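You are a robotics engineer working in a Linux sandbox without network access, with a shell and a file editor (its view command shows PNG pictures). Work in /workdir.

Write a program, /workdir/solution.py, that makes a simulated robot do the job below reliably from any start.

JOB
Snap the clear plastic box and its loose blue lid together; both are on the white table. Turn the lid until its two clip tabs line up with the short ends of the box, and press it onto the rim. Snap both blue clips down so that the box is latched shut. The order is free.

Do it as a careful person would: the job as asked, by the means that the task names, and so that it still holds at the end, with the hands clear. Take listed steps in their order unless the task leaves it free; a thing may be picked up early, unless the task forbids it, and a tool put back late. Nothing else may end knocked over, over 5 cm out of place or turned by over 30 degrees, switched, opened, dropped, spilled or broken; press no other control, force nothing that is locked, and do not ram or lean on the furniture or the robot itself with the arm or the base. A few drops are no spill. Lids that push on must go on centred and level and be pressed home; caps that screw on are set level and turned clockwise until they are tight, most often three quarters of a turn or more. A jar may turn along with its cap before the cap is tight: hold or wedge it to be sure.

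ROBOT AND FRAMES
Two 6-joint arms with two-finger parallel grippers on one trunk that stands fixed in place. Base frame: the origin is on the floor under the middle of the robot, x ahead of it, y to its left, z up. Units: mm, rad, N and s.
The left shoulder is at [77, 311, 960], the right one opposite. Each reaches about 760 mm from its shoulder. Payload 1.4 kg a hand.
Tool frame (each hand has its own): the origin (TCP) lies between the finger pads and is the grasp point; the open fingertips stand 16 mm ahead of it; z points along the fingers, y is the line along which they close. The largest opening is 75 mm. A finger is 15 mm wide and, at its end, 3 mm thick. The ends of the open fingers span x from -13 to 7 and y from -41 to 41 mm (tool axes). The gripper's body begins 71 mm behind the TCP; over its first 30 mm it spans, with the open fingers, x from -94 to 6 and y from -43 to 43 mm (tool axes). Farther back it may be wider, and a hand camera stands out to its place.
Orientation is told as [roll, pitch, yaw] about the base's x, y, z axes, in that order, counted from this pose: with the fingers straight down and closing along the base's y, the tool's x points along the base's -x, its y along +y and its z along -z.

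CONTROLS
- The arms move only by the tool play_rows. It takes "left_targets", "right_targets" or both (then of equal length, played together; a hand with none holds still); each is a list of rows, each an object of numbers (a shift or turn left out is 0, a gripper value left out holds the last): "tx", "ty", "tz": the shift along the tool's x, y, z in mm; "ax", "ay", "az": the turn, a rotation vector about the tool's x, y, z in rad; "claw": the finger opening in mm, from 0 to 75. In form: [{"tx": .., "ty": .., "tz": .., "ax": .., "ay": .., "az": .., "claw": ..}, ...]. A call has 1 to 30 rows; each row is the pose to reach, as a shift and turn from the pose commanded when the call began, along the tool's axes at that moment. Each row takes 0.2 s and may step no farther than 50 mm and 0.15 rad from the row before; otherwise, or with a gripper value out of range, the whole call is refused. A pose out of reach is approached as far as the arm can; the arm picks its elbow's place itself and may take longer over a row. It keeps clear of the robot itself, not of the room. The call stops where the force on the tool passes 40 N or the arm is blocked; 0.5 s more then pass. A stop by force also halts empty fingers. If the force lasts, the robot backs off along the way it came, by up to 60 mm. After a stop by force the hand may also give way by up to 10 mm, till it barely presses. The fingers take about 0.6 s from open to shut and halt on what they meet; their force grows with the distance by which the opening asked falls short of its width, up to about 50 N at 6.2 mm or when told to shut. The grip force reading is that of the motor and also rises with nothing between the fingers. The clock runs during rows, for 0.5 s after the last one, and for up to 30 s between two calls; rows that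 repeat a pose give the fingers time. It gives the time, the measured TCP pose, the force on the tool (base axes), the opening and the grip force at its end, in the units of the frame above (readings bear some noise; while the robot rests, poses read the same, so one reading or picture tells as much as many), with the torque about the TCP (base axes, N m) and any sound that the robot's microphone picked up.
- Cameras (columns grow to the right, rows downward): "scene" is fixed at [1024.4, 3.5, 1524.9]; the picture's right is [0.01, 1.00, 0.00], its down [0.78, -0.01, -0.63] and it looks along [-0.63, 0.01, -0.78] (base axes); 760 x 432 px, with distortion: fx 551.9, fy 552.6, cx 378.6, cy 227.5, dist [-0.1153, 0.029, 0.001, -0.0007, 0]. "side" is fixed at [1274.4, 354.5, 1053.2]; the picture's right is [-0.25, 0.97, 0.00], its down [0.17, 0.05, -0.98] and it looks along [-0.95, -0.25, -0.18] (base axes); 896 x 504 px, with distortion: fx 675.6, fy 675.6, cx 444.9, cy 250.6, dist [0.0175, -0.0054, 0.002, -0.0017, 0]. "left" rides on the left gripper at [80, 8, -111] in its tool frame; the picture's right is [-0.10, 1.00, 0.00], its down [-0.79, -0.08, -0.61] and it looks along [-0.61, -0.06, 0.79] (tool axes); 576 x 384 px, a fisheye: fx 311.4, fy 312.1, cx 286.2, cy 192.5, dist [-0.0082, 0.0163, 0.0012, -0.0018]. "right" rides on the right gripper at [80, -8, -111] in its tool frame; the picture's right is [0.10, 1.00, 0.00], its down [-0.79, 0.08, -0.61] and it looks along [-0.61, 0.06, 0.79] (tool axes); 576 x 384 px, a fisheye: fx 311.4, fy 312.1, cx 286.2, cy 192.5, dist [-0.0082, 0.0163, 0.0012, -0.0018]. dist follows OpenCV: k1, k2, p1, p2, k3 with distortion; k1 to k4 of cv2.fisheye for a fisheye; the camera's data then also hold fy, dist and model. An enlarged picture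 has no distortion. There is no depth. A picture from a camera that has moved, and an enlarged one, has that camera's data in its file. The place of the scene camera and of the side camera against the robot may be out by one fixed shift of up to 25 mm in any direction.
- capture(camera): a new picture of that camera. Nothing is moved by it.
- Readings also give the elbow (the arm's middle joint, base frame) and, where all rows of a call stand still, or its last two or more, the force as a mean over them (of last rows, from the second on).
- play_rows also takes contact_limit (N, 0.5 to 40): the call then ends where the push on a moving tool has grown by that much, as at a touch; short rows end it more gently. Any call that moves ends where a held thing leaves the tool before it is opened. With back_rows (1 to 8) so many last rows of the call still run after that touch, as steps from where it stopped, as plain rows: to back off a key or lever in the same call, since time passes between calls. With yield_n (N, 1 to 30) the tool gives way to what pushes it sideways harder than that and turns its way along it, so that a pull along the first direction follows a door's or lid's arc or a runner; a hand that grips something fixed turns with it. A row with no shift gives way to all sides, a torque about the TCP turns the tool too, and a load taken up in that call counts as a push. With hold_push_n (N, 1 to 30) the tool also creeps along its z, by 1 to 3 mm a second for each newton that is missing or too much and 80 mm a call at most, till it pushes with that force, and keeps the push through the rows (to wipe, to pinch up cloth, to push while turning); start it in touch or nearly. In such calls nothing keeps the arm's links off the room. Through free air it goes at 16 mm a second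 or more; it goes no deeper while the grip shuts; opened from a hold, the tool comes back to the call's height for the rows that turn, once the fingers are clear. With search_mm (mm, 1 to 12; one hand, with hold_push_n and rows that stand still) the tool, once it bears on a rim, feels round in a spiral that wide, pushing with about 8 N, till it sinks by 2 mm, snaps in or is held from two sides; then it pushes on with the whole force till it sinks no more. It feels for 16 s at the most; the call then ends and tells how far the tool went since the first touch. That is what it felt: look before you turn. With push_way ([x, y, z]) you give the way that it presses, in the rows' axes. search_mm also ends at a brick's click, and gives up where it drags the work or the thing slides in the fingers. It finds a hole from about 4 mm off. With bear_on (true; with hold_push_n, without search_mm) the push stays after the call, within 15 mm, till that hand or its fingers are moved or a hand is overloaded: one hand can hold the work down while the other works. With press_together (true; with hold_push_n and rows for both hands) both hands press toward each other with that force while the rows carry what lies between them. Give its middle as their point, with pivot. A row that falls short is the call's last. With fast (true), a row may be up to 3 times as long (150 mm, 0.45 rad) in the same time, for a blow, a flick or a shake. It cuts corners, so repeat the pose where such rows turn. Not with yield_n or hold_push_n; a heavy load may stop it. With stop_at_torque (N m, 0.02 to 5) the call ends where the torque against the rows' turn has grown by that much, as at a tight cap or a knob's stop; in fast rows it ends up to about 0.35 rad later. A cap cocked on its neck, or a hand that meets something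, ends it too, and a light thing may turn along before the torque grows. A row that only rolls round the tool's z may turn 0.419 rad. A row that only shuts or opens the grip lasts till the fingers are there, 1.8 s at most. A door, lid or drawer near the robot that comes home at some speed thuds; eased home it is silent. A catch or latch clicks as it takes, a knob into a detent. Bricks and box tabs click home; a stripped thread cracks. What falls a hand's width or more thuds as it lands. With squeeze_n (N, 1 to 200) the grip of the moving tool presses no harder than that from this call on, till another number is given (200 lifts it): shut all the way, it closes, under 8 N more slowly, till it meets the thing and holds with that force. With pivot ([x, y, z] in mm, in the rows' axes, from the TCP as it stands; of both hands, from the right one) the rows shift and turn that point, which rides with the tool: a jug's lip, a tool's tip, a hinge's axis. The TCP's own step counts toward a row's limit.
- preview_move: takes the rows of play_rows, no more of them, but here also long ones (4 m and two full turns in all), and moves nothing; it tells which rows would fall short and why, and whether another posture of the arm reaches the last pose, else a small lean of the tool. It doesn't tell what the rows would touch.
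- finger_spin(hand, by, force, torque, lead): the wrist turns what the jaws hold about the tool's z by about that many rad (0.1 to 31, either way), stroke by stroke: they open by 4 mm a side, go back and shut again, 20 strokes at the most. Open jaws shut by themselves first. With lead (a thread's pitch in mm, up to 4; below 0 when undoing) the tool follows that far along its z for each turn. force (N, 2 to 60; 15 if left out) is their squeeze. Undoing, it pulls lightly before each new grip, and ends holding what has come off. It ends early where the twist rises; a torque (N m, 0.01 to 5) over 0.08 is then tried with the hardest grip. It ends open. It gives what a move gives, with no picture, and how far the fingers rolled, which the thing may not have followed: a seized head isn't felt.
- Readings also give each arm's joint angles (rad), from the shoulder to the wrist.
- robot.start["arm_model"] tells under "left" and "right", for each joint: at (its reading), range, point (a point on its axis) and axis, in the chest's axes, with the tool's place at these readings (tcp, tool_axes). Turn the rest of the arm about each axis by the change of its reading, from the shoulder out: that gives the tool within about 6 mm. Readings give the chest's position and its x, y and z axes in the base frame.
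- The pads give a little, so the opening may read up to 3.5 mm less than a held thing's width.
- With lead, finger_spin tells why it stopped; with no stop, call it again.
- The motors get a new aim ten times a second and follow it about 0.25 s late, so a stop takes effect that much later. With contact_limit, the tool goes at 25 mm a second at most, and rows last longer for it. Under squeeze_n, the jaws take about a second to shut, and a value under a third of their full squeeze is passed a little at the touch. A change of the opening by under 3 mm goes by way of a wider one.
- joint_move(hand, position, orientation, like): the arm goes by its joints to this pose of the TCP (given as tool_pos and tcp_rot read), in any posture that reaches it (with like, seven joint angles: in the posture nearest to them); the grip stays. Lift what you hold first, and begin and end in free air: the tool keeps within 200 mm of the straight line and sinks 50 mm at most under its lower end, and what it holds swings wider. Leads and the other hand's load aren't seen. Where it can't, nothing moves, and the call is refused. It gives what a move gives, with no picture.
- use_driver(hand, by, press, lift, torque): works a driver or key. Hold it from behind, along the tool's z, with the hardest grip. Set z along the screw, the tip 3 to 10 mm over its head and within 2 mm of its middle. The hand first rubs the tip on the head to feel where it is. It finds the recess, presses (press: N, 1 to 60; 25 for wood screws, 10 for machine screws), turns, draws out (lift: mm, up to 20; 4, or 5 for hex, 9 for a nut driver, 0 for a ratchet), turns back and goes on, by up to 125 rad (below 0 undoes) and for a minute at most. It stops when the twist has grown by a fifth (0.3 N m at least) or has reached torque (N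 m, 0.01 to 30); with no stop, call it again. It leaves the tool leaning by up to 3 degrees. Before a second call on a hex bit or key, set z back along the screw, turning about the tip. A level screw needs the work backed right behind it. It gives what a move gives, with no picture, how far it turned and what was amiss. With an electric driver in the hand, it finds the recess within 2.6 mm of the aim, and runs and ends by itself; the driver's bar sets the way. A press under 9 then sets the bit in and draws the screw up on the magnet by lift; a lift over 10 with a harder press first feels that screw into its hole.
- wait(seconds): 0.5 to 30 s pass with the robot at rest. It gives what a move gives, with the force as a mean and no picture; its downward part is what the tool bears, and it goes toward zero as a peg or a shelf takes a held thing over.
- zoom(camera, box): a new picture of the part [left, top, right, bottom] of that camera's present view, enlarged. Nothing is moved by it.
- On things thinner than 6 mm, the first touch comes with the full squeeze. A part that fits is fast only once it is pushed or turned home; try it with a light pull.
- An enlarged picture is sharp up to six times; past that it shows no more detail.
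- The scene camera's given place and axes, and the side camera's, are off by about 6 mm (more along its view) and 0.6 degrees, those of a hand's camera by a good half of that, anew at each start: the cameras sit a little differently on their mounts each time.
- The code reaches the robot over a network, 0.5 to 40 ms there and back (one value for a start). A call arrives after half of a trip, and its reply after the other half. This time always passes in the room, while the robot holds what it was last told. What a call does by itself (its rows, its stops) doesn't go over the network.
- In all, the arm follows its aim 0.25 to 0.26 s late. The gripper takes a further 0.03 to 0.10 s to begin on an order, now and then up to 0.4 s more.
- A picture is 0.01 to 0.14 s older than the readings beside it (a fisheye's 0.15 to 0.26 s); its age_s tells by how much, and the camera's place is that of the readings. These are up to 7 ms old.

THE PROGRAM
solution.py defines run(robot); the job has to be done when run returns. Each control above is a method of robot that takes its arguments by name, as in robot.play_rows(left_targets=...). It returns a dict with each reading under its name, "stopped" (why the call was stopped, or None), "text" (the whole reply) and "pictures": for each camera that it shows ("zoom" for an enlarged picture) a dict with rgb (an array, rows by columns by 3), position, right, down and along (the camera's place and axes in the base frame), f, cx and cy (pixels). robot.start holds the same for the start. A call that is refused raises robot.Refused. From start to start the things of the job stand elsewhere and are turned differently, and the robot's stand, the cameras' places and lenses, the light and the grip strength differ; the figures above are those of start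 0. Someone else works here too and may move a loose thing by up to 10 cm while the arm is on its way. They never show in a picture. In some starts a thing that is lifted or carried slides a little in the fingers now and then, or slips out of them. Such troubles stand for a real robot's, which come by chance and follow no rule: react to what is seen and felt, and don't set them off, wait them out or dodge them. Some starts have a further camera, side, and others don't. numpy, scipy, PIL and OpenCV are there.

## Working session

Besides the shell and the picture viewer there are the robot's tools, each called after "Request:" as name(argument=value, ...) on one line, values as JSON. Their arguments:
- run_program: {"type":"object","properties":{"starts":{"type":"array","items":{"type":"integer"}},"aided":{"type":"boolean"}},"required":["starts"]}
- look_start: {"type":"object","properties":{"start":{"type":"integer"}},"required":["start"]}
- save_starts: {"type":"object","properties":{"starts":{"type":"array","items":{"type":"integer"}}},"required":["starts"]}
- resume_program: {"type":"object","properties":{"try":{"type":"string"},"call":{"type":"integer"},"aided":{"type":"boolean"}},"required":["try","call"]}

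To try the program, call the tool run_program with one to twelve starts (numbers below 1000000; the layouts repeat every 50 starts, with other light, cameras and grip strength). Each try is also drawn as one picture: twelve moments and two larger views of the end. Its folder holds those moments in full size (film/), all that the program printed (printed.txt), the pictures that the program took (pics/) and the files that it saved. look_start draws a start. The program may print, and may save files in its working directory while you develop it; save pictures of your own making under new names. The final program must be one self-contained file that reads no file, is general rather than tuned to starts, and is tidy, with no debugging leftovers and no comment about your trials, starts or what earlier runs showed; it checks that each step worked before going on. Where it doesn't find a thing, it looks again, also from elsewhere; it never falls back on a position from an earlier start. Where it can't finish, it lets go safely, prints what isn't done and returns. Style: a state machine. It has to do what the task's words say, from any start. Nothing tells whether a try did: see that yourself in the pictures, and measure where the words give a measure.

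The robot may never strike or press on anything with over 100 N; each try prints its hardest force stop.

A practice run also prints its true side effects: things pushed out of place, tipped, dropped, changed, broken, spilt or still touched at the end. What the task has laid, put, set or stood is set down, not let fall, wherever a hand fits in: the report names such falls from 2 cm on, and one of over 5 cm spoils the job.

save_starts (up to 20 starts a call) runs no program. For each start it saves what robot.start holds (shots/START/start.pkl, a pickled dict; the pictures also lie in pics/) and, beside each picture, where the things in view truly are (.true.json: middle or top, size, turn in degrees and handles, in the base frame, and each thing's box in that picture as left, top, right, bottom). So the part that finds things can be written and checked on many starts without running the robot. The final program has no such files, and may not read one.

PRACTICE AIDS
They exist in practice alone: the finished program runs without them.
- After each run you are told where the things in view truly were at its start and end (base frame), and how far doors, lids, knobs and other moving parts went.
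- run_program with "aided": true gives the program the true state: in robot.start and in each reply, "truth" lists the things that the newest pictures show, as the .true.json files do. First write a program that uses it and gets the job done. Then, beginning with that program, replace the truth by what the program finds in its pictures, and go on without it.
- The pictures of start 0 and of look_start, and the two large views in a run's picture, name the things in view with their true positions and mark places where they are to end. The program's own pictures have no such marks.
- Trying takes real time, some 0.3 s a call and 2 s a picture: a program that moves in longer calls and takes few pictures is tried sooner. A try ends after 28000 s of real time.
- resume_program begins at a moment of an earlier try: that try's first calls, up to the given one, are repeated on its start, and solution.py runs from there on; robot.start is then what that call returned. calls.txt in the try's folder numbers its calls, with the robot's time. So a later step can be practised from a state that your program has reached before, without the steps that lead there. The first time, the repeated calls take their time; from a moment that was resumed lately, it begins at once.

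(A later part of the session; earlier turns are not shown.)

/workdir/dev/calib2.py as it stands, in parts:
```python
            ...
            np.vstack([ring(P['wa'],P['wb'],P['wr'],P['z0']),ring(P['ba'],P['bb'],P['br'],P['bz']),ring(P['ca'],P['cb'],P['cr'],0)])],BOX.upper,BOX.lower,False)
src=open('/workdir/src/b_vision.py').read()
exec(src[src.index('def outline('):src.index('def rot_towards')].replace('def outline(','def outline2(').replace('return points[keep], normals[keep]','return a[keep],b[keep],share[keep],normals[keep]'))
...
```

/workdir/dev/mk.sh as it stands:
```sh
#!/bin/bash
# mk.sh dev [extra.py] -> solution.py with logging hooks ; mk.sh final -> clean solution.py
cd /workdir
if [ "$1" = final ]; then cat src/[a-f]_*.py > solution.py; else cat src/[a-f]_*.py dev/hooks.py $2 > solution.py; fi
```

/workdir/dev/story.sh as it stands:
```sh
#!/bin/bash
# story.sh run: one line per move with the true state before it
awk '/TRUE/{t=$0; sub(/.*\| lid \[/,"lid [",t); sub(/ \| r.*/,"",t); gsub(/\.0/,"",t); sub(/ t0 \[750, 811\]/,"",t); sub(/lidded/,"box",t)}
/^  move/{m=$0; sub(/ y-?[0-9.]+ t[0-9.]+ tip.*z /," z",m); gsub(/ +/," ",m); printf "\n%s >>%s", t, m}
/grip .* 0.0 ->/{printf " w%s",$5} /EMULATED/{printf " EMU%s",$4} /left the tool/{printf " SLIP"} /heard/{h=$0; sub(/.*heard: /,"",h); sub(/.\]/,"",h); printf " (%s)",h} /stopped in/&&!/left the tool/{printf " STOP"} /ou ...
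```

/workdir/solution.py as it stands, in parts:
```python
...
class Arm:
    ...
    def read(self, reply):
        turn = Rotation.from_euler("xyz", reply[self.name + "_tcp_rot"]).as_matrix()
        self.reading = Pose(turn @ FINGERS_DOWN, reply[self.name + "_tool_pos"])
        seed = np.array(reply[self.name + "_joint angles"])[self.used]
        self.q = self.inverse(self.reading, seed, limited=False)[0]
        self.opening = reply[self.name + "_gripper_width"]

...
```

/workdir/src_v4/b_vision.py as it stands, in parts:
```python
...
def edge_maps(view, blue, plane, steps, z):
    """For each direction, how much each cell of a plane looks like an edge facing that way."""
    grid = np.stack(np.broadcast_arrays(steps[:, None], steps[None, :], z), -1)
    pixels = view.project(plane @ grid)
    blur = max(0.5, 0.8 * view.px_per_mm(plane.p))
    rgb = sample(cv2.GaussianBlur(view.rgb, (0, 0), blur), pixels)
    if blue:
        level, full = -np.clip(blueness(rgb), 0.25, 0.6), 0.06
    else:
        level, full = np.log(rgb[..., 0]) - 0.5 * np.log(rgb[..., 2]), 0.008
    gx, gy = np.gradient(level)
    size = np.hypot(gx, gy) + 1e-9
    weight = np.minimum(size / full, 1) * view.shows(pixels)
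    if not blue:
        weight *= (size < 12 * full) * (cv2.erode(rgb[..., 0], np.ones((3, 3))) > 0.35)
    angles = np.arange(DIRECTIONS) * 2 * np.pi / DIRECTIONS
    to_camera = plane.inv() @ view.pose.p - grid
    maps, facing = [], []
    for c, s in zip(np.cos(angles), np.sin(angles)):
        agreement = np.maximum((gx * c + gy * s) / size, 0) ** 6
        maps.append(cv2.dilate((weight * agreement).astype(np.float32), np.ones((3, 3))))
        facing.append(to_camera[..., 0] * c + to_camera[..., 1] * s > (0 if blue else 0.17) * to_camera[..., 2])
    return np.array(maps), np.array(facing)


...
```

Request:
run_program(starts=[122,123,124,125,127,128,129,131,132,133], aided=true)

```text
start 122: the program ran to its end; ended at 335 s after 211 calls; force stops 0; side effects: none; picture: runs/046_start122/film.png
truly, at the start (base frame, mm): lidded box middle [470.0, 127.0, 780.0], turned 141.0 degrees; right lid clip middle [520.0, -194.0, 775.0], turned to 98.6 degrees (shut 0.0, open 100.0); left lid clip middle [520.0, -7.0, 775.0], turned to 98.6 degrees (shut 0.0, open 100.0); lid middle [520.0, -100.0, 758.0], turned -90.0 degrees
truly, at the end (base frame, mm): lidded box middle [456.0, 156.0, 780.0], turned 91.0 degrees; right lid clip middle [458.0, 71.0, 804.0], turned to -0.0 degrees (shut 0.0, open 100.0); left lid clip middle [456.0, 241.0, 804.0], turned to -0.0 degrees (shut 0.0, open 100.0); lid middle [457.0, 156.0, 809.0], turned -89.0 degrees
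truly, parts that move: right lid clip turns from 0 (shut) to 100 (open) degrees: 98.6 at the start, -0 to 98.6 on the way, -0 at the end; left lid clip turns from 0 (shut) to 100 (open) degrees: 98.6 at the start, -0 to 98.6 on the way, -0 at the end
pick_lid was cut short: emulated slip
pick_lid was cut short: emulated slip
Done: the lid is on the box and both clips are shut.
surv7 shif1 pick3 reco2 set_1 pres1 snap1

start 123: the program ran to its end; ended at 433 s after 242 calls; force stops 0; side effects: none; picture: runs/046_start123/film.png
truly, at the start (base frame, mm): lidded box middle [651.0, 170.0, 780.0], turned 85.0 degrees; right lid clip middle [520.0, -144.0, 775.0], turned to 98.6 degrees (shut 0.0, open 100.0); left lid clip middle [520.0, 43.0, 775.0], turned to 98.6 degrees (shut 0.0, open 100.0); lid middle [520.0, -50.0, 758.0], turned -90.0 degrees
truly, at the end (base frame, mm): lidded box middle [455.0, 154.0, 780.0], turned 90.0 degrees; right lid clip middle [456.0, 239.0, 804.0], turned to -0.0 degrees (shut 0.0, open 100.0); left lid clip middle [455.0, 69.0, 804.0], turned to -0.0 degrees (shut 0.0, open 100.0); lid middle [455.0, 154.0, 809.0], turned 90.0 degrees
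truly, parts that move: right lid clip turns from 0 (shut) to 100 (open) degrees: 98.6 at the start, -0 to 98.6 on the way, -0 at the end; left lid clip turns from 0 (shut) to 100 (open) degrees: 98.6 at the start, -0 to 98.6 on the way, -0 at the end
pick_lid was cut short: emulated slip
pick_lid was cut short: emulated slip
Done: the lid is on the box and both clips are shut.
surv8 shif2 pick3 reco2 set_1 pres1 snap1

start 124: the program ran to its end; ended at 382 s after 239 calls; force stops 0; side effects: none; picture: runs/046_start124/film.png
truly, at the start (base frame, mm): lidded box middle [490.0, 176.0, 780.0], turned 176.0 degrees; right lid clip middle [470.0, -94.0, 775.0], turned to 98.6 degrees (shut 0.0, open 100.0); left lid clip middle [470.0, 93.0, 775.0], turned to 98.6 degrees (shut 0.0, open 100.0); lid middle [470.0, 0.0, 758.0], turned -90.0 degrees
truly, at the end (base frame, mm): lidded box middle [457.0, 152.0, 780.0], turned 90.0 degrees; right lid clip middle [458.0, 67.0, 804.0], turned to -0.0 degrees (shut 0.0, open 100.0); left lid clip middle [458.0, 237.0, 804.0], turned to -0.0 degrees (shut 0.0, open 100.0); lid middle [458.0, 152.0, 809.0], turned -90.0 degrees
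truly, parts that move: right lid clip turns from 0 (shut) to 100 (open) degrees: 98.6 at the start, -0 to 98.6 on the way, -0 at the end; left lid clip turns from 0 (shut) to 100 (open) degrees: 98.6 at the start, -0 to 98.6 on the way, -0 at the end
pick_lid was cut short: emulated slip
pick_lid was cut short: emulated slip
Done: the lid is on the box and both clips are shut.
surv8 shif2 pick3 reco2 set_1 pres1 snap1

start 125: the program ran to its end; ended at 434 s after 253 calls; force stops 0; side effects: none; picture: runs/046_start125/film.png
truly, at the start (base frame, mm): lidded box middle [521.0, 277.0, 780.0], turned 14.0 degrees; right lid clip middle [520.0, -144.0, 775.0], turned to 98.6 degrees (shut 0.0, open 100.0); left lid clip middle [520.0, 43.0, 775.0], turned to 98.6 degrees (shut 0.0, open 100.0); lid middle [520.0, -50.0, 758.0], turned -90.0 degrees
truly, at the end (base frame, mm): lidded box middle [449.0, 159.0, 780.0], turned 94.0 degrees; right lid clip middle [456.0, 75.0, 804.0], turned to -0.0 degrees (shut 0.0, open 100.0); left lid clip middle [443.0, 244.0, 804.0], turned to -0.0 degrees (shut 0.0, open 100.0); lid middle [449.0, 159.0, 809.0], turned -86.0 degrees
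truly, parts that move: right lid clip turns from 0 (shut) to 100 (open) degrees: 98.6 at the start, -0 to 98.6 on the way, -0 at the end; left lid clip turns from 0 (shut) to 100 (open) degrees: 98.6 at the start, -0 to 98.6 on the way, -0 at the end
pick_lid was cut short: emulated slip
pick_lid was cut short: stopped in row 13 (right hand): the held thing left the tool; the commanded pose is now the measured one
Done: the lid is on the box and both clips are shut.
surv8 shif1 pick4 reco3 set_2 pres1 snap1

start 127: the program ran to its end; ended at 399 s after 244 calls; force stops 0; side effects: none; picture: runs/046_start127/film.png
truly, at the start (base frame, mm): lidded box middle [634.0, 214.0, 780.0], turned -21.0 degrees; right lid clip middle [570.0, -94.0, 775.0], turned to 98.6 degrees (shut 0.0, open 100.0); left lid clip middle [570.0, 93.0, 775.0], turned to 98.6 degrees (shut 0.0, open 100.0); lid middle [570.0, 0.0, 758.0], turned -90.0 degrees
truly, at the end (base frame, mm): lidded box middle [473.0, 150.0, 780.0], turned -87.0 degrees; right lid clip middle [479.0, 65.0, 804.0], turned to -0.0 degrees (shut 0.0, open 100.0); left lid clip middle [469.0, 235.0, 804.0], turned to -0.0 degrees (shut 0.0, open 100.0); lid middle [474.0, 150.0, 809.0], turned -87.0 degrees
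truly, parts that move: right lid clip turns from 0 (shut) to 100 (open) degrees: 98.6 at the start, -0 to 98.6 on the way, -0 at the end; left lid clip turns from 0 (shut) to 100 (open) degrees: 98.6 at the start, -0 to 98.6 on the way, -0 at the end
pick_lid was cut short: emulated slip
pick_lid was cut short: emulated slip
Done: the lid is on the box and both clips are shut.
surv7 shif1 pick3 reco2 set_2 pres1 snap1

start 128: the program ran to its end; ended at 780 s after 452 calls; force stops 0; side effects: none; picture: runs/046_start128/film.png
truly, at the start (base frame, mm): lidded box middle [502.0, 325.0, 780.0], turned 135.0 degrees; right lid clip middle [570.0, -94.0, 775.0], turned to 98.6 degrees (shut 0.0, open 100.0); left lid clip middle [570.0, 93.0, 775.0], turned to 98.6 degrees (shut 0.0, open 100.0); lid middle [570.0, 0.0, 758.0], turned -90.0 degrees
truly, at the end (base frame, mm): lidded box middle [458.0, 160.0, 780.0], turned 91.0 degrees; right lid clip middle [457.0, 245.0, 804.0], turned to -0.0 degrees (shut 0.0, open 100.0); left lid clip middle [461.0, 75.0, 804.0], turned to -0.0 degrees (shut 0.0, open 100.0); lid middle [459.0, 160.0, 809.0], turned 91.0 degrees
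truly, parts that move: right lid clip turns from 0 (shut) to 100 (open) degrees: 98.6 at the start, -0 to 98.6 on the way, -0 at the end; left lid clip turns from 0 (shut) to 100 (open) degrees: 98.6 at the start, -0 to 98.6 on the way, -0 at the end
pick_lid was cut short: emulated slip
pick_lid was cut short: the lid isn't seen in the hand
pick_lid was cut short: emulated slip
pick_lid was cut short: stopped in row 4 (right hand): the held thing left the tool; the commanded pose is now the measured one
Done: the lid is on the box and both clips are shut.
surv15 shif5 pick6 reco5 sear1 set_2 pres1 snap1

start 129: the program ran to its end; ended at 420 s after 250 calls; force stops 0; side effects: none; picture: runs/046_start129/film.png
truly, at the start (base frame, mm): lidded box middle [510.0, 283.0, 780.0], turned -171.0 degrees; right lid clip middle [520.0, -144.0, 775.0], turned to 98.6 degrees (shut 0.0, open 100.0); left lid clip middle [520.0, 43.0, 775.0], turned to 98.6 degrees (shut 0.0, open 100.0); lid middle [520.0, -50.0, 758.0], turned -90.0 degrees
truly, at the end (base frame, mm): lidded box middle [447.0, 150.0, 780.0], turned 90.0 degrees; right lid clip middle [447.0, 65.0, 804.0], turned to -0.0 degrees (shut 0.0, open 100.0); left lid clip middle [447.0, 236.0, 804.0], turned to -0.0 degrees (shut 0.0, open 100.0); lid middle [447.0, 151.0, 809.0], turned -90.0 degrees
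truly, parts that move: right lid clip turns from 0 (shut) to 100 (open) degrees: 98.6 at the start, -0 to 98.6 on the way, -0 at the end; left lid clip turns from 0 (shut) to 100 (open) degrees: 98.6 at the start, -0 to 98.6 on the way, -0 at the end
pick_lid was cut short: emulated slip
pick_lid was cut short: emulated slip
Done: the lid is on the box and both clips are shut.
surv8 shif2 pick3 reco2 set_1 pres1 snap1

start 131: the program ran to its end; ended at 338 s after 203 calls; force stops 0; side effects: none; picture: runs/046_start131/film.png
truly, at the start (base frame, mm): lidded box middle [557.0, 217.0, 780.0], turned 69.0 degrees; right lid clip middle [520.0, -144.0, 775.0], turned to 98.6 degrees (shut 0.0, open 100.0); left lid clip middle [520.0, 43.0, 775.0], turned to 98.6 degrees (shut 0.0, open 100.0); lid middle [520.0, -50.0, 758.0], turned -90.0 degrees
truly, at the end (base frame, mm): lidded box middle [454.0, 154.0, 780.0], turned 90.0 degrees; right lid clip middle [455.0, 69.0, 804.0], turned to -0.0 degrees (shut 0.0, open 100.0); left lid clip middle [454.0, 239.0, 804.0], turned to -0.0 degrees (shut 0.0, open 100.0); lid middle [454.0, 154.0, 809.0], turned -90.0 degrees
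truly, parts that move: right lid clip turns from 0 (shut) to 100 (open) degrees: 98.6 at the start, -0 to 98.6 on the way, -0 at the end; left lid clip turns from 0 (shut) to 100 (open) degrees: 98.6 at the start, -0 to 98.6 on the way, -0 at the end
pick_lid was cut short: emulated slip
pick_lid was cut short: emulated slip
Done: the lid is on the box and both clips are shut.
surv7 shif1 pick3 reco2 set_1 pres1 snap1

start 132: the program ran to its end; ended at 419 s after 242 calls; force stops 0; side effects: none; picture: runs/046_start132/film.png
truly, at the start (base frame, mm): lidded box middle [474.0, 135.0, 780.0], turned 20.0 degrees; right lid clip middle [470.0, -144.0, 775.0], turned to 98.6 degrees (shut 0.0, open 100.0); left lid clip middle [470.0, 43.0, 775.0], turned to 98.6 degrees (shut 0.0, open 100.0); lid middle [470.0, -50.0, 758.0], turned -90.0 degrees
truly, at the end (base frame, mm): lidded box middle [451.0, 156.0, 780.0], turned 91.0 degrees; right lid clip middle [453.0, 71.0, 804.0], turned to -0.0 degrees (shut 0.0, open 100.0); left lid clip middle [449.0, 241.0, 804.0], turned to -0.0 degrees (shut 0.0, open 100.0); lid middle [451.0, 156.0, 809.0], turned -89.0 degrees
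truly, parts that move: right lid clip turns from 0 (shut) to 100 (open) degrees: 98.6 at the start, -0 to 98.6 on the way, -0 at the end; left lid clip turns from 0 (shut) to 100 (open) degrees: 98.6 at the start, -0 to 98.6 on the way, -0 at the end
pick_lid was cut short: emulated slip
pick_lid was cut short: emulated slip
Done: the lid is on the box and both clips are shut.
surv8 shif2 pick3 reco2 set_1 pres1 snap1

start 133: the program ran to its end; ended at 355 s after 212 calls; force stops 0; side effects: none; picture: runs/046_start133/film.png
truly, at the start (base frame, mm): lidded box middle [501.0, 230.0, 780.0], turned -66.0 degrees; right lid clip middle [570.0, -144.0, 775.0], turned to 98.6 degrees (shut 0.0, open 100.0); left lid clip middle [570.0, 43.0, 775.0], turned to 98.6 degrees (shut 0.0, open 100.0); lid middle [570.0, -50.0, 758.0], turned -90.0 degrees
truly, at the end (base frame, mm): lidded box middle [453.0, 153.0, 780.0], turned -89.0 degrees; right lid clip middle [455.0, 68.0, 804.0], turned to -0.0 degrees (shut 0.0, open 100.0); left lid clip middle [451.0, 238.0, 804.0], turned to -0.0 degrees (shut 0.0, open 100.0); lid middle [453.0, 153.0, 809.0], turned -89.0 degrees
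truly, parts that move: right lid clip turns from 0 (shut) to 100 (open) degrees: 98.6 at the start, -0 to 98.6 on the way, -0 at the end; left lid clip turns from 0 (shut) to 100 (open) degrees: 98.6 at the start, -0 to 98.6 on the way, -0 at the end
pick_lid was cut short: emulated slip
pick_lid was cut short: emulated slip
Done: the lid is on the box and both clips are shut.
surv7 shif1 pick3 reco2 set_1 pres1 snap1
```

```bash
cd /workdir; for s in 128 125; do echo -n "== $s"; dev/story.sh 046_start$s; done; grep -n "^[A-Z]\|TEXT\|EMUL" runs/046_start128/log.txt | cut -c1-150 | tr '\n' ';' | cut -c1-2500
```

```text
== 128
lid [570, 0] y-90 t0 [750, 767] | box [502, 325] y135 >> move box left -> [450. 145. 750.] z[ 0.9 0.9 -9.9]  w6.9
lid [570, 0] y-90 t0 [750, 767] | box [451, 152] y90 >> move lid left -> [448.8 150.7 800.5] z[-0. -1.7 -9.8]  w10.9 EMU1.10 w0.0 sear
lid [536, 74] y-101 t40 [750, 825] | box [455, 151] y92 >> move box left -> [430. 218.1 750. ] z[ 1.2 0. -9.9]  w6.8
lid [497, 132] y-119 t40 [750, 825] | box [426, 220] y92 >> move lid left -> [425.3 217.2 800.5] z[-0.3 3.7 -9.3] tipping 28 w11.8
lid [549, 124] y-118 t0 [750, 767] | box [426, 220] y92 >> move lid left -> [500. -70. 750.] z[-2.1 -3.9 -9. ]  w10.8
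lid [501, -64] y-90 t0 [750, 767] | box [426, 220] y92 >> move box left -> [450. 145. 750.] z[ 1.2 0. -9.9]  w6.8
lid [501, -64] y-90 t0 [750, 767] | box [448, 151] y90 >> move lid right -> [446.2 147.4 800.5] z[-0. 5.6 -8.3]  w10.6 EMU1.15 w0.0
lid [489, 46] y-107 t32 [744, 840] | box [448, 151] y90 >> move lid right -> [445.8 146.7 800.5] z[-2.1 7.9 -5.8]  w10.5 set_
lid [423, 151] y-87 t14 [793, 838] | box [448, 156] y91 >> move lid left -> [ 485. -135. 750.] z[ 0.3 -5.6 -8.3]  w10.9
lid [484, -129] y-1 t0 [750, 767] | box [448, 156] y91 >> move lid right -> [446.2 151.7 800.5] z[ 5.6 -0. -8.3]  w10.7 SLIP
lid [486, -131] y-1 t0 [750, 767] | box [448, 156] y91 >> move lid right -> [446.1 151.6 800.5] z[ 5.6 -0.1 -8.3]  w10.5 set_ (snap) pres snap (click) (click)
== 125
lid [520, -50] y-90 t0 [750, 767] | box [521, 277] y14 >> move box left -> [450. 145. 750.] z[ 0.3 -1.2 -9.9]  w6.6
lid [520, -50] y-90 t0 [750, 767] | box [439, 146] y90 >> move lid right -> [443.1 148.4 800.5] z[ 0. 5.6 -8.3]  w10.8 EMU0.77 w0.0
lid [491, 20] y-101 t27 [743, 838] | box [439, 146] y90 >> move lid right -> [442.1 147.7 800.5] z[-1.9 7.8 -5.9]  w11.0 SLIP
lid [479, 26] y-108 t27 [742, 838] | box [438, 155] y92 >> move lid right -> [440.6 156. 800.5] z[-0.8 8. -5.9]  w10.9 set_
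lid [423, -66] y-86 t0 [750, 767] | box [438, 159] y94 >> move lid left -> [440.8 159.8 800.5] z[ 0.1 -1.7 -9.8]  w10.7 set_ (snap) pres snap (click, click)
4:SURVEY [11.8, 6];8:SHIFT [12.8, 10];18:SURVEY [59.2, 33];22:PICK_LID [60.2, 37];31:  EMULATED SLIP at 1.10 [498.6  82.4 825.9] y-88.6 t1.2;34:RECOVER [105.2, 62];35:SURVEY [119.9, 70];39:SEARCH [121.0, 77];40:SURVEY [146.1, 79];44:SHIFT [147.2, 86];54:SURVEY [204.7, 109];58:PICK_LID [205.7, 116];67:RECOVER [245.3, 135];69:SURVEY [283.3, 152];73:SHIFT [284.4, 156];83:SURVEY [335.7, 181];87:SHIFT [336.8, 185];97:SURVEY [378.9, 208];101:PICK_LID [380.0, 212];110:  EMULATED SLIP at 1.15 [465.3  53.8 824.8] y-90.3 t2.1;113:RECOVER [414.9, 233];114:SURVEY [427.5, 241];118:PICK_LID [428.6, 248];127:SET_LID [480.5, 271];128:RECOVER [480.5, 271];130:SURVEY [503.7, 282];134:SHIFT [504.8, 286];144:SURVEY [572.0, 315];148:PICK_LID [573.1, 319];157:   TEXT [602.3, 337] ['stopped in row 4 (right hand): the held thing left the tool; the commanded pose is now the measured one'];158:RECOVER [602.3, 337];159:SURVEY [616.3, 345];163:PICK_LID [617.3, 349];172:SET_LID [653.2, 370];179:   TEXT [681.1, 394] ['heard: snap'];181:SURVEY [692.3, 398];185:PRESS_LID [693.3, 402];189:SURVEY [724.4, 418];193:SNAP_CLIPS [725.4, 422];197:   TEXT [753.6, 438] ['heard: click'];198:   TEXT [755.1, 439] ['heard: click'];199:SURVEY [778.5, 448];204:FINISH [779.6, 452];
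```

View /workdir/runs/046_start128/film.png

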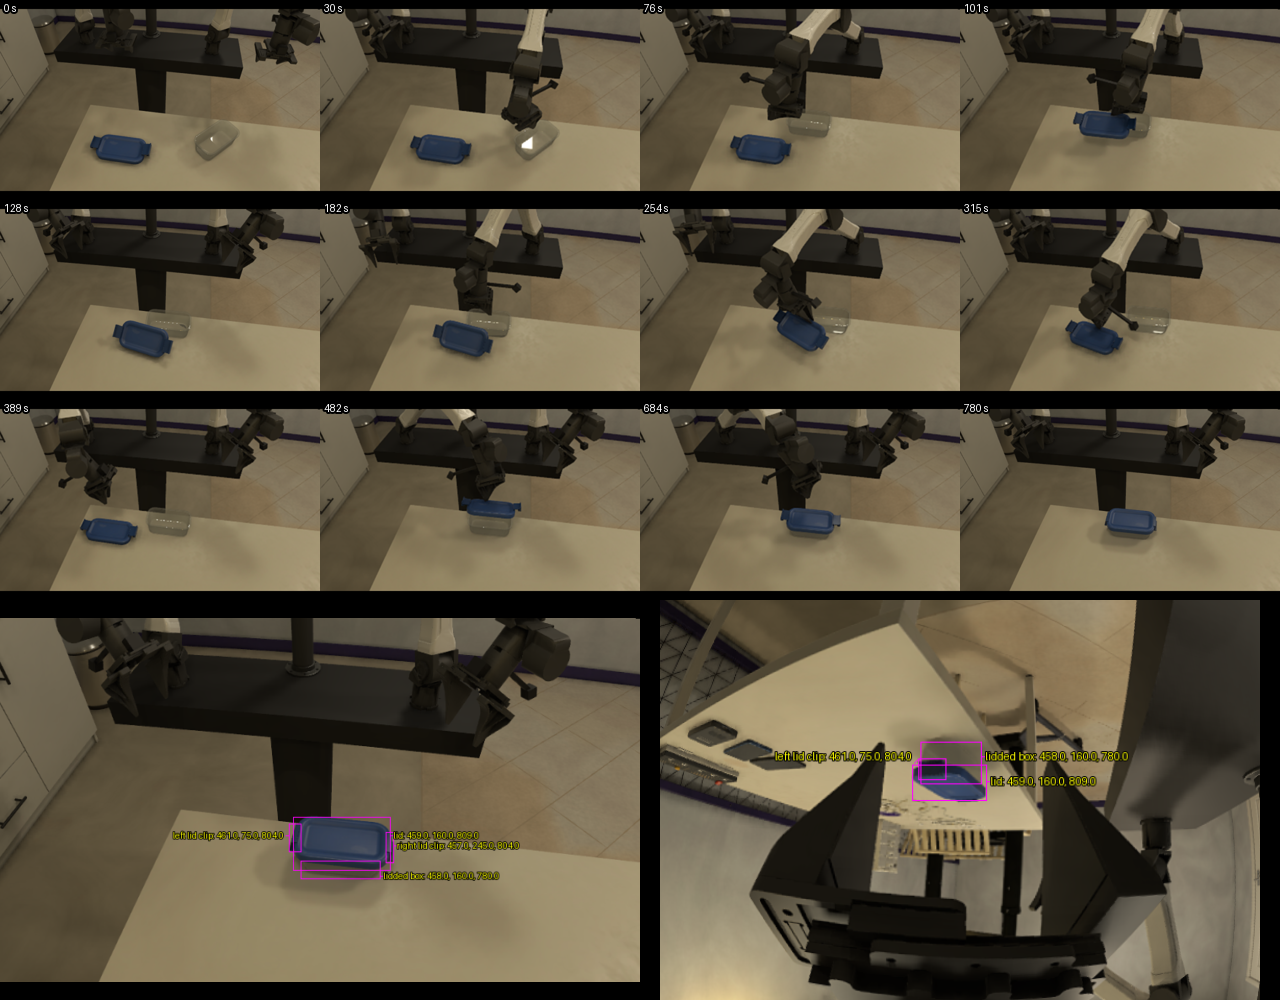

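```bash
cd /workdir; rm -rf src_v4; cp -r src src_v4; dev/mk.sh final; wc -l solution.py; awk 'length>120' solution.py | wc -l; grep -n "truth\|open(\|pickle\|log(\|TODO\|debug\|trial\|start [0-9]\|run [0-9]" solution.py | grep -v "np.log("; grep -n "print(" solution.py
python - <<'EOF'
import ast,re,collections
src=open('/workdir/solution.py').read(); t=ast.parse(src)
uses=collections.Counter(re.findall(r'[A-Za-z_]\w*',re.sub(r'"""(.|\n)*?"""','',src)))
names=set()
for n in ast.walk(t):
    if isinstance(n,(ast.FunctionDef,ast.ClassDef)): names.add(n.name)
    if isinstance(n,ast.Name) and isinstance(n.ctx,ast.Store): names.add(n.id)
    if isinstance(n,ast.Attribute) and isinstance(n.ctx,ast.Store): names.add(n.attr)
    if isinstance(n,ast.alias): names.add((n.asname or n.name).split('.')[0])
print('used once:',sorted(n for n in names if uses[n]<2))
for f in ast.walk(t):
    if isinstance(f,ast.FunctionDef):
        st={n.id for n in ast.walk(f) if isinstance(n,ast.Name) and isinstance(n.ctx,ast.Store)}|{a.arg for a in f.args.args}
        ld={n.id for n in ast.walk(f) if isinstance(n,ast.Name) and isinstance(n.ctx,ast.Load)}
        u=st-ld-{'_','self'}
        if u: print(f.name,u)
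EOF
grep -n "^ *#" solution.py
```

```text
1498 solution.py
0
526:            trial = pose.step_to(goal) * weights
527:            gain = miss - np.linalg.norm(trial)
529:                best, error, miss, damping = q, trial, np.linalg.norm(trial), max(damping / 4, 4)
969:def footprint(name):
975:FOOTPRINTS = {name: footprint(name) for name in BLOCKS}
1237:                print(f"{name} was cut short: {trouble}")
1368:        print("Done: the lid is on the box and both clips are shut.")
1372:            print("Not done: the lid is on the box, but the clips aren't both shut.")
1374:            print("Not done: the lid isn't on the box, and the clips aren't shut.")
used once: ['__matmul__']
search {'score'}
23:# ---------------------------------------------------------------- geometry
76:# ---------------------------------------------------------------- shapes
77:# Both things have x along their length, z up and the origin under their middle.
138:# ---------------------------------------------------------------- pictures
211:# ---------------------------------------------------------------- outline fit
341:# ---------------------------------------------------------------- coarse search
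460:# ---------------------------------------------------------------- arms
464:# A nearly straight elbow or wrist makes the joints' friction read as a large force.
692:# ---------------------------------------------------------------- what is where
928:# ---------------------------------------------------------------- planning
930:# Both hands reach both ends of a box that stands crosswise within these limits of the work area's middle.
1022:        # The lid leans on the box, which may be drawn away from it or past it.
1033:    # A lid that rises right beside the box would have a clip folded down by the box's flange.
1204:# ---------------------------------------------------------------- the job
1251:    # ---- states
1377:    # ---- steps that the states share
```

```bash
cd /workdir; sed -i 's/\btrial\b/left_over/g' src/c_arms.py; sed -i 's/left_over/residual/g' src/c_arms.py
python - <<'EOF'
p='/workdir/src/b_vision.py'; s=open(p).read()
assert s.count('level, full =')==2 and s.count('np.gradient(level)')==1
s=s.replace('level, full =','tone, full =').replace('np.gradient(level)','np.gradient(tone)'); open(p,'w').write(s)
EOF
grep -n "\blevel\b" src/b_vision.py; grep -n residual src/c_arms.py; dev/mk.sh final; awk 'length>120' solution.py | wc -l; python -c "import ast;ast.parse(open('solution.py').read())"; md5sum solution.py; cp solution.py final_candidate.py
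```

```text
67:            residual = pose.step_to(goal) * weights
68:            gain = miss - np.linalg.norm(residual)
70:                best, error, miss, damping = q, residual, np.linalg.norm(residual), max(damping / 4, 4)
0
4ec1f394279849a9e61e7296a09c372b  solution.py
```

Request:
run_program(starts=[134,126])

```text
start 134: the program ran to its end; ended at 236 s after 152 calls; force stops 0; side effects: none; picture: runs/047_start134/film.png
truly, at the start (base frame, mm): lidded box middle [595.0, 157.0, 780.0], turned 84.0 degrees; right lid clip middle [570.0, -144.0, 775.0], turned to 98.6 degrees (shut 0.0, open 100.0); left lid clip middle [570.0, 43.0, 775.0], turned to 98.6 degrees (shut 0.0, open 100.0); lid middle [570.0, -50.0, 758.0], turned -90.0 degrees
truly, at the end (base frame, mm): lidded box middle [458.0, 141.0, 780.0], turned 91.0 degrees; right lid clip middle [460.0, 56.0, 804.0], turned to -0.0 degrees (shut 0.0, open 100.0); left lid clip middle [458.0, 226.0, 804.0], turned to -0.0 degrees (shut 0.0, open 100.0); lid middle [459.0, 141.0, 809.0], turned -89.0 degrees
truly, parts that move: right lid clip turns from 0 (shut) to 100 (open) degrees: 98.6 at the start, -0 to 98.6 on the way, -0 at the end; left lid clip turns from 0 (shut) to 100 (open) degrees: 98.6 at the start, -0 to 98.6 on the way, -0 at the end
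Done: the lid is on the box and both clips are shut.

start 126: the program ran to its end; ended at 238 s after 155 calls; force stops 0; side effects: none; picture: runs/047_start126/film.png
truly, at the start (base frame, mm): lidded box middle [440.0, 249.0, 780.0], turned -77.0 degrees; right lid clip middle [520.0, -144.0, 775.0], turned to 98.6 degrees (shut 0.0, open 100.0); left lid clip middle [520.0, 43.0, 775.0], turned to 98.6 degrees (shut 0.0, open 100.0); lid middle [520.0, -50.0, 758.0], turned -90.0 degrees
truly, at the end (base frame, mm): lidded box middle [461.0, 152.0, 780.0], turned -89.0 degrees; right lid clip middle [463.0, 67.0, 804.0], turned to -0.0 degrees (shut 0.0, open 100.0); left lid clip middle [459.0, 238.0, 804.0], turned to -0.0 degrees (shut 0.0, open 100.0); lid middle [461.0, 153.0, 809.0], turned -89.0 degrees
truly, parts that move: right lid clip turns from 0 (shut) to 100 (open) degrees: 98.6 at the start, -0 to 98.6 on the way, -0 at the end; left lid clip turns from 0 (shut) to 100 (open) degrees: 98.6 at the start, -0 to 98.6 on the way, -0 at the end
Done: the lid is on the box and both clips are shut.
```

Request:
run_program(starts=[35,36,37,38,39,40,41,42,43,44,45,46])

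```text
start 35: the program ran to its end; ended at 222 s after 147 calls; force stops 0; side effects: none; picture: runs/048_start35/film.png
truly, at the start (base frame, mm): lidded box middle [565.0, 242.0, 780.0], turned 70.0 degrees; right lid clip middle [570.0, -144.0, 775.0], turned to 98.6 degrees (shut 0.0, open 100.0); left lid clip middle [570.0, 43.0, 775.0], turned to 98.6 degrees (shut 0.0, open 100.0); lid middle [570.0, -50.0, 758.0], turned -90.0 degrees
truly, at the end (base frame, mm): lidded box middle [452.0, 145.0, 780.0], turned 90.0 degrees; right lid clip middle [452.0, 59.0, 804.0], turned to -0.0 degrees (shut 0.0, open 100.0); left lid clip middle [452.0, 230.0, 804.0], turned to -0.0 degrees (shut 0.0, open 100.0); lid middle [452.0, 145.0, 809.0], turned -90.0 degrees
truly, parts that move: right lid clip turns from 0 (shut) to 100 (open) degrees: 98.6 at the start, -0 to 98.6 on the way, -0 at the end; left lid clip turns from 0 (shut) to 100 (open) degrees: 98.6 at the start, -0 to 98.6 on the way, -0 at the end
Done: the lid is on the box and both clips are shut.

start 36: the program ran to its end; ended at 232 s after 152 calls; force stops 0; side effects: none; picture: runs/048_start36/film.png
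truly, at the start (base frame, mm): lidded box middle [558.0, 134.0, 780.0], turned -58.0 degrees; right lid clip middle [520.0, -194.0, 775.0], turned to 98.6 degrees (shut 0.0, open 100.0); left lid clip middle [520.0, -7.0, 775.0], turned to 98.6 degrees (shut 0.0, open 100.0); lid middle [520.0, -100.0, 758.0], turned -90.0 degrees
truly, at the end (base frame, mm): lidded box middle [460.0, 154.0, 780.0], turned -90.0 degrees; right lid clip middle [460.0, 69.0, 804.0], turned to -0.0 degrees (shut 0.0, open 100.0); left lid clip middle [460.0, 239.0, 804.0], turned to -0.0 degrees (shut 0.0, open 100.0); lid middle [460.0, 154.0, 809.0], turned -90.0 degrees
truly, parts that move: right lid clip turns from 0 (shut) to 100 (open) degrees: 98.6 at the start, -0 to 98.6 on the way, -0 at the end; left lid clip turns from 0 (shut) to 100 (open) degrees: 98.6 at the start, -0 to 98.6 on the way, -0 at the end
Done: the lid is on the box and both clips are shut.

start 37: the program ran to its end; ended at 243 s after 156 calls; force stops 0; side effects: none; picture: runs/048_start37/film.png
truly, at the start (base frame, mm): lidded box middle [421.0, 97.0, 780.0], turned -52.0 degrees; right lid clip middle [520.0, -194.0, 775.0], turned to 98.6 degrees (shut 0.0, open 100.0); left lid clip middle [520.0, -7.0, 775.0], turned to 98.6 degrees (shut 0.0, open 100.0); lid middle [520.0, -100.0, 758.0], turned -90.0 degrees
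truly, at the end (base frame, mm): lidded box middle [459.0, 152.0, 780.0], turned -90.0 degrees; right lid clip middle [460.0, 67.0, 804.0], turned to -0.0 degrees (shut 0.0, open 100.0); left lid clip middle [459.0, 237.0, 804.0], turned to -0.0 degrees (shut 0.0, open 100.0); lid middle [459.0, 152.0, 809.0], turned -90.0 degrees
truly, parts that move: right lid clip turns from 0 (shut) to 100 (open) degrees: 98.6 at the start, 0 to 98.6 on the way, -0 at the end; left lid clip turns from 0 (shut) to 100 (open) degrees: 98.6 at the start, -0 to 98.6 on the way, -0 at the end
Done: the lid is on the box and both clips are shut.

start 38: the program ran to its end; ended at 250 s after 152 calls; force stops 0; side effects: none; picture: runs/048_start38/film.png
truly, at the start (base frame, mm): lidded box middle [655.0, 175.0, 780.0], turned -155.0 degrees; right lid clip middle [520.0, -144.0, 775.0], turned to 98.6 degrees (shut 0.0, open 100.0); left lid clip middle [520.0, 43.0, 775.0], turned to 98.6 degrees (shut 0.0, open 100.0); lid middle [520.0, -50.0, 758.0], turned -90.0 degrees
truly, at the end (base frame, mm): lidded box middle [462.0, 140.0, 780.0], turned -90.0 degrees; right lid clip middle [463.0, 54.0, 804.0], turned to -0.0 degrees (shut 0.0, open 100.0); left lid clip middle [461.0, 225.0, 804.0], turned to -0.0 degrees (shut 0.0, open 100.0); lid middle [462.0, 140.0, 809.0], turned -90.0 degrees
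truly, parts that move: right lid clip turns from 0 (shut) to 100 (open) degrees: 98.6 at the start, -0 to 98.6 on the way, -0 at the end; left lid clip turns from 0 (shut) to 100 (open) degrees: 98.6 at the start, -0 to 98.6 on the way, -0 at the end
Done: the lid is on the box and both clips are shut.

start 39: the program ran to its end; ended at 320 s after 207 calls; force stops 0; side effects: none; picture: runs/048_start39/film.png
truly, at the start (base frame, mm): lidded box middle [547.0, 244.0, 780.0], turned 160.0 degrees; right lid clip middle [520.0, -94.0, 775.0], turned to 98.6 degrees (shut 0.0, open 100.0); left lid clip middle [520.0, 93.0, 775.0], turned to 98.6 degrees (shut 0.0, open 100.0); lid middle [520.0, 0.0, 758.0], turned -90.0 degrees
truly, at the end (base frame, mm): lidded box middle [456.0, 157.0, 780.0], turned 91.0 degrees; right lid clip middle [458.0, 72.0, 804.0], turned to -0.0 degrees (shut 0.0, open 100.0); left lid clip middle [455.0, 242.0, 804.0], turned to -0.0 degrees (shut 0.0, open 100.0); lid middle [456.0, 157.0, 809.0], turned -89.0 degrees
truly, parts that move: right lid clip turns from 0 (shut) to 100 (open) degrees: 98.6 at the start, -0 to 98.6 on the way, -0 at the end; left lid clip turns from 0 (shut) to 100 (open) degrees: 98.6 at the start, -0 to 98.6 on the way, -0 at the end
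Done: the lid is on the box and both clips are shut.

start 40: the program ran to its end; ended at 287 s after 191 calls; force stops 0; side effects: none; picture: runs/048_start40/film.png
truly, at the start (base frame, mm): lidded box middle [604.0, 205.0, 780.0], turned 163.0 degrees; right lid clip middle [470.0, -94.0, 775.0], turned to 98.6 degrees (shut 0.0, open 100.0); left lid clip middle [470.0, 93.0, 775.0], turned to 98.6 degrees (shut 0.0, open 100.0); lid middle [470.0, 0.0, 758.0], turned -90.0 degrees
truly, at the end (base frame, mm): lidded box middle [452.0, 150.0, 780.0], turned 91.0 degrees; right lid clip middle [453.0, 65.0, 804.0], turned to -0.0 degrees (shut 0.0, open 100.0); left lid clip middle [451.0, 235.0, 804.0], turned to -0.0 degrees (shut 0.0, open 100.0); lid middle [452.0, 150.0, 809.0], turned -90.0 degrees
truly, parts that move: right lid clip turns from 0 (shut) to 100 (open) degrees: 98.6 at the start, -0 to 98.6 on the way, -0 at the end; left lid clip turns from 0 (shut) to 100 (open) degrees: 98.6 at the start, -0 to 98.6 on the way, -0 at the end
Done: the lid is on the box and both clips are shut.

start 41: the program ran to its end; ended at 243 s after 155 calls; force stops 0; side effects: none; picture: runs/048_start41/film.png
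truly, at the start (base frame, mm): lidded box middle [573.0, 182.0, 780.0], turned 21.0 degrees; right lid clip middle [570.0, -194.0, 775.0], turned to 98.6 degrees (shut 0.0, open 100.0); left lid clip middle [570.0, -7.0, 775.0], turned to 98.6 degrees (shut 0.0, open 100.0); lid middle [570.0, -100.0, 758.0], turned -90.0 degrees
truly, at the end (base frame, mm): lidded box middle [460.0, 151.0, 780.0], turned 90.0 degrees; right lid clip middle [460.0, 66.0, 804.0], turned to -0.0 degrees (shut 0.0, open 100.0); left lid clip middle [461.0, 236.0, 804.0], turned to -0.0 degrees (shut 0.0, open 100.0); lid middle [460.0, 151.0, 809.0], turned -90.0 degrees
truly, parts that move: right lid clip turns from 0 (shut) to 100 (open) degrees: 98.6 at the start, 0 to 98.6 on the way, -0 at the end; left lid clip turns from 0 (shut) to 100 (open) degrees: 98.6 at the start, -0 to 98.6 on the way, -0 at the end
Done: the lid is on the box and both clips are shut.

start 42: the program ran to its end; ended at 240 s after 155 calls; force stops 0; side effects: none; picture: runs/048_start42/film.png
truly, at the start (base frame, mm): lidded box middle [534.0, 239.0, 780.0], turned -29.0 degrees; right lid clip middle [570.0, -194.0, 775.0], turned to 98.6 degrees (shut 0.0, open 100.0); left lid clip middle [570.0, -7.0, 775.0], turned to 98.6 degrees (shut 0.0, open 100.0); lid middle [570.0, -100.0, 758.0], turned -90.0 degrees
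truly, at the end (base frame, mm): lidded box middle [456.0, 146.0, 780.0], turned -89.0 degrees; right lid clip middle [458.0, 61.0, 804.0], turned to -0.0 degrees (shut 0.0, open 100.0); left lid clip middle [456.0, 231.0, 804.0], turned to -0.0 degrees (shut 0.0, open 100.0); lid middle [457.0, 146.0, 809.0], turned -89.0 degrees
truly, parts that move: right lid clip turns from 0 (shut) to 100 (open) degrees: 98.6 at the start, -0 to 98.6 on the way, -0 at the end; left lid clip turns from 0 (shut) to 100 (open) degrees: 98.6 at the start, -0 to 98.6 on the way, -0 at the end
Done: the lid is on the box and both clips are shut.

start 43: the program ran to its end; ended at 280 s after 186 calls; force stops 0; side effects: none; picture: runs/048_start43/film.png
truly, at the start (base frame, mm): lidded box middle [514.0, 233.0, 780.0], turned -131.0 degrees; right lid clip middle [520.0, -94.0, 775.0], turned to 98.6 degrees (shut 0.0, open 100.0); left lid clip middle [520.0, 93.0, 775.0], turned to 98.6 degrees (shut 0.0, open 100.0); lid middle [520.0, 0.0, 758.0], turned -90.0 degrees
truly, at the end (base frame, mm): lidded box middle [452.0, 150.0, 780.0], turned -89.0 degrees; right lid clip middle [454.0, 65.0, 804.0], turned to -0.0 degrees (shut 0.0, open 100.0); left lid clip middle [452.0, 235.0, 804.0], turned to -0.0 degrees (shut 0.0, open 100.0); lid middle [453.0, 150.0, 809.0], turned -89.0 degrees
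truly, parts that move: right lid clip turns from 0 (shut) to 100 (open) degrees: 98.6 at the start, -0 to 98.6 on the way, -0 at the end; left lid clip turns from 0 (shut) to 100 (open) degrees: 98.6 at the start, -0 to 98.6 on the way, -0 at the end
Done: the lid is on the box and both clips are shut.

start 44: the program ran to its end; ended at 279 s after 182 calls; force stops 0; side effects: none; picture: runs/048_start44/film.png
truly, at the start (base frame, mm): lidded box middle [391.0, 268.0, 780.0], turned 58.0 degrees; right lid clip middle [470.0, -144.0, 775.0], turned to 98.6 degrees (shut 0.0, open 100.0); left lid clip middle [470.0, 43.0, 775.0], turned to 98.6 degrees (shut 0.0, open 100.0); lid middle [470.0, -50.0, 758.0], turned -90.0 degrees
truly, at the end (base frame, mm): lidded box middle [464.0, 146.0, 780.0], turned 90.0 degrees; right lid clip middle [465.0, 61.0, 804.0], turned to -0.0 degrees (shut 0.0, open 100.0); left lid clip middle [464.0, 231.0, 804.0], turned to -0.0 degrees (shut 0.0, open 100.0); lid middle [465.0, 146.0, 809.0], turned -90.0 degrees
truly, parts that move: right lid clip turns from 0 (shut) to 100 (open) degrees: 98.6 at the start, -0 to 98.6 on the way, -0 at the end; left lid clip turns from 0 (shut) to 100 (open) degrees: 98.6 at the start, -0 to 98.6 on the way, -0 at the end
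Done: the lid is on the box and both clips are shut.

start 45: the program ran to its end; ended at 237 s after 154 calls; force stops 0; side effects: none; picture: runs/048_start45/film.png
truly, at the start (base frame, mm): lidded box middle [451.0, 185.0, 780.0], turned 66.0 degrees; right lid clip middle [520.0, -194.0, 775.0], turned to 98.6 degrees (shut 0.0, open 100.0); left lid clip middle [520.0, -7.0, 775.0], turned to 98.6 degrees (shut 0.0, open 100.0); lid middle [520.0, -100.0, 758.0], turned -90.0 degrees
truly, at the end (base frame, mm): lidded box middle [461.0, 154.0, 780.0], turned 91.0 degrees; right lid clip middle [462.0, 69.0, 804.0], turned to -0.0 degrees (shut 0.0, open 100.0); left lid clip middle [459.0, 239.0, 804.0], turned to -0.0 degrees (shut 0.0, open 100.0); lid middle [460.0, 154.0, 809.0], turned -89.0 degrees
truly, parts that move: right lid clip turns from 0 (shut) to 100 (open) degrees: 98.6 at the start, -0 to 98.6 on the way, -0 at the end; left lid clip turns from 0 (shut) to 100 (open) degrees: 98.6 at the start, -0 to 98.6 on the way, -0 at the end
Done: the lid is on the box and both clips are shut.

start 46: the program ran to its end; ended at 271 s after 175 calls; force stops 0; side effects: none; picture: runs/048_start46/film.png
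truly, at the start (base frame, mm): lidded box middle [565.0, 145.0, 780.0], turned 108.0 degrees; right lid clip middle [520.0, -144.0, 775.0], turned to 98.6 degrees (shut 0.0, open 100.0); left lid clip middle [520.0, 43.0, 775.0], turned to 98.6 degrees (shut 0.0, open 100.0); lid middle [520.0, -50.0, 758.0], turned -90.0 degrees
truly, at the end (base frame, mm): lidded box middle [458.0, 148.0, 780.0], turned 91.0 degrees; right lid clip middle [459.0, 63.0, 804.0], turned to 0.0 degrees (shut 0.0, open 100.0); left lid clip middle [457.0, 233.0, 804.0], turned to -0.0 degrees (shut 0.0, open 100.0); lid middle [458.0, 148.0, 809.0], turned -89.0 degrees
truly, parts that move: right lid clip turns from 0 (shut) to 100 (open) degrees: 98.6 at the start, 0 to 98.6 on the way, 0 at the end; left lid clip turns from 0 (shut) to 100 (open) degrees: 98.6 at the start, -0 to 98.6 on the way, -0 at the end
Done: the lid is on the box and both clips are shut.
```

Request:
run_program(starts=[47,48,49])

```text
start 47: the program ran to its end; ended at 247 s after 156 calls; force stops 0; side effects: none; picture: runs/049_start47/film.png
truly, at the start (base frame, mm): lidded box middle [617.0, 147.0, 780.0], turned 19.0 degrees; right lid clip middle [570.0, -194.0, 775.0], turned to 98.6 degrees (shut 0.0, open 100.0); left lid clip middle [570.0, -7.0, 775.0], turned to 98.6 degrees (shut 0.0, open 100.0); lid middle [570.0, -100.0, 758.0], turned -90.0 degrees
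truly, at the end (base frame, mm): lidded box middle [459.0, 148.0, 780.0], turned 91.0 degrees; right lid clip middle [460.0, 63.0, 804.0], turned to -0.0 degrees (shut 0.0, open 100.0); left lid clip middle [458.0, 233.0, 804.0], turned to -0.0 degrees (shut 0.0, open 100.0); lid middle [459.0, 148.0, 809.0], turned -89.0 degrees
truly, parts that move: right lid clip turns from 0 (shut) to 100 (open) degrees: 98.6 at the start, -0 to 98.6 on the way, -0 at the end; left lid clip turns from 0 (shut) to 100 (open) degrees: 98.6 at the start, -0 to 98.6 on the way, -0 at the end
Done: the lid is on the box and both clips are shut.

start 48: the program ran to its end; ended at 224 s after 155 calls; force stops 0; side effects: none; picture: runs/049_start48/film.png
truly, at the start (base frame, mm): lidded box middle [401.0, 144.0, 780.0], turned -51.0 degrees; right lid clip middle [520.0, -144.0, 775.0], turned to 98.6 degrees (shut 0.0, open 100.0); left lid clip middle [520.0, 43.0, 775.0], turned to 98.6 degrees (shut 0.0, open 100.0); lid middle [520.0, -50.0, 758.0], turned -90.0 degrees
truly, at the end (base frame, mm): lidded box middle [452.0, 150.0, 780.0], turned -90.0 degrees; right lid clip middle [453.0, 64.0, 804.0], turned to -0.0 degrees (shut 0.0, open 100.0); left lid clip middle [453.0, 235.0, 804.0], turned to -0.0 degrees (shut 0.0, open 100.0); lid middle [453.0, 150.0, 809.0], turned -90.0 degrees
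truly, parts that move: right lid clip turns from 0 (shut) to 100 (open) degrees: 98.6 at the start, -0 to 98.6 on the way, -0 at the end; left lid clip turns from 0 (shut) to 100 (open) degrees: 98.6 at the start, -0 to 98.6 on the way, -0 at the end
Done: the lid is on the box and both clips are shut.

start 49: the program ran to its end; ended at 348 s after 233 calls; force stops 0; side effects: none; picture: runs/049_start49/film.png
truly, at the start (base frame, mm): lidded box middle [515.0, 276.0, 780.0], turned 88.0 degrees; right lid clip middle [520.0, -94.0, 775.0], turned to 98.6 degrees (shut 0.0, open 100.0); left lid clip middle [520.0, 94.0, 775.0], turned to 98.6 degrees (shut 0.0, open 100.0); lid middle [520.0, 0.0, 758.0], turned -90.0 degrees
truly, at the end (base frame, mm): lidded box middle [460.0, 144.0, 780.0], turned 90.0 degrees; right lid clip middle [460.0, 59.0, 804.0], turned to -0.0 degrees (shut 0.0, open 100.0); left lid clip middle [460.0, 229.0, 804.0], turned to -0.0 degrees (shut 0.0, open 100.0); lid middle [460.0, 144.0, 809.0], turned -90.0 degrees
truly, parts that move: right lid clip turns from 0 (shut) to 100 (open) degrees: 98.6 at the start, -0 to 98.6 on the way, -0 at the end; left lid clip turns from 0 (shut) to 100 (open) degrees: 98.6 at the start, -0 to 98.6 on the way, -0 at the end
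pick_lid was cut short: stopped in row 8 (right hand): the held thing left the tool; the commanded pose is now the measured one
Done: the lid is on the box and both clips are shut.
```

```bash
cd /workdir; ls runs/048_start35/film runs/048_start35/pics | head -30; md5sum solution.py runs/048_start35/solution.py; cat runs/04[789]_start*/printed.txt | sort | uniq -c
```

```text
runs/048_start35/film:
00_0s.png
01_9s.png
02_32s.png
03_46s.png
04_76s.png
05_87s.png
06_105s.png
07_118s.png
08_146s.png
09_167s.png
10_200s.png
11_222s.png

runs/048_start35/pics:
000_left.json
000_left.png
000_right.json
000_right.png
000_scene.json
000_scene.png
000_side.json
000_side.png
002_scene.json
002_scene.png
003_side.json
003_side.png
004_right.json
004_right.png
005_left.json
4ec1f394279849a9e61e7296a09c372b  solution.py
4ec1f394279849a9e61e7296a09c372b  runs/048_start35/solution.py
     17 Done: the lid is on the box and both clips are shut.
      1 pick_lid was cut short: stopped in row 8 (right hand): the held thing left the tool; the commanded pose is now the measured one
```

```bash
cd /workdir; python - <<'EOF'
import glob,cv2,numpy as np,re
tiles=[]
for d in sorted(glob.glob('runs/04[89]_start*'),key=lambda d:int(d.split('start')[1])):
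    z=sorted(glob.glob(d+'/pics/*.png'))[-4:]
    im=cv2.imread(z[1]); im=cv2.resize(im,(320,200),interpolation=cv2.INTER_AREA)
    im=(255*(im/255.)**0.75).astype('uint8')
    cv2.putText(im,d.split('start')[1],(5,20),0,0.7,(0,0,255),2); tiles.append(im)
tiles.append(np.zeros_like(tiles[0]))
cv2.imwrite('/tmp/ends.png',np.vstack([np.hstack(tiles[i:i+4]) for i in range(0,16,4)]))
EOF
```

```text
(no output)
```

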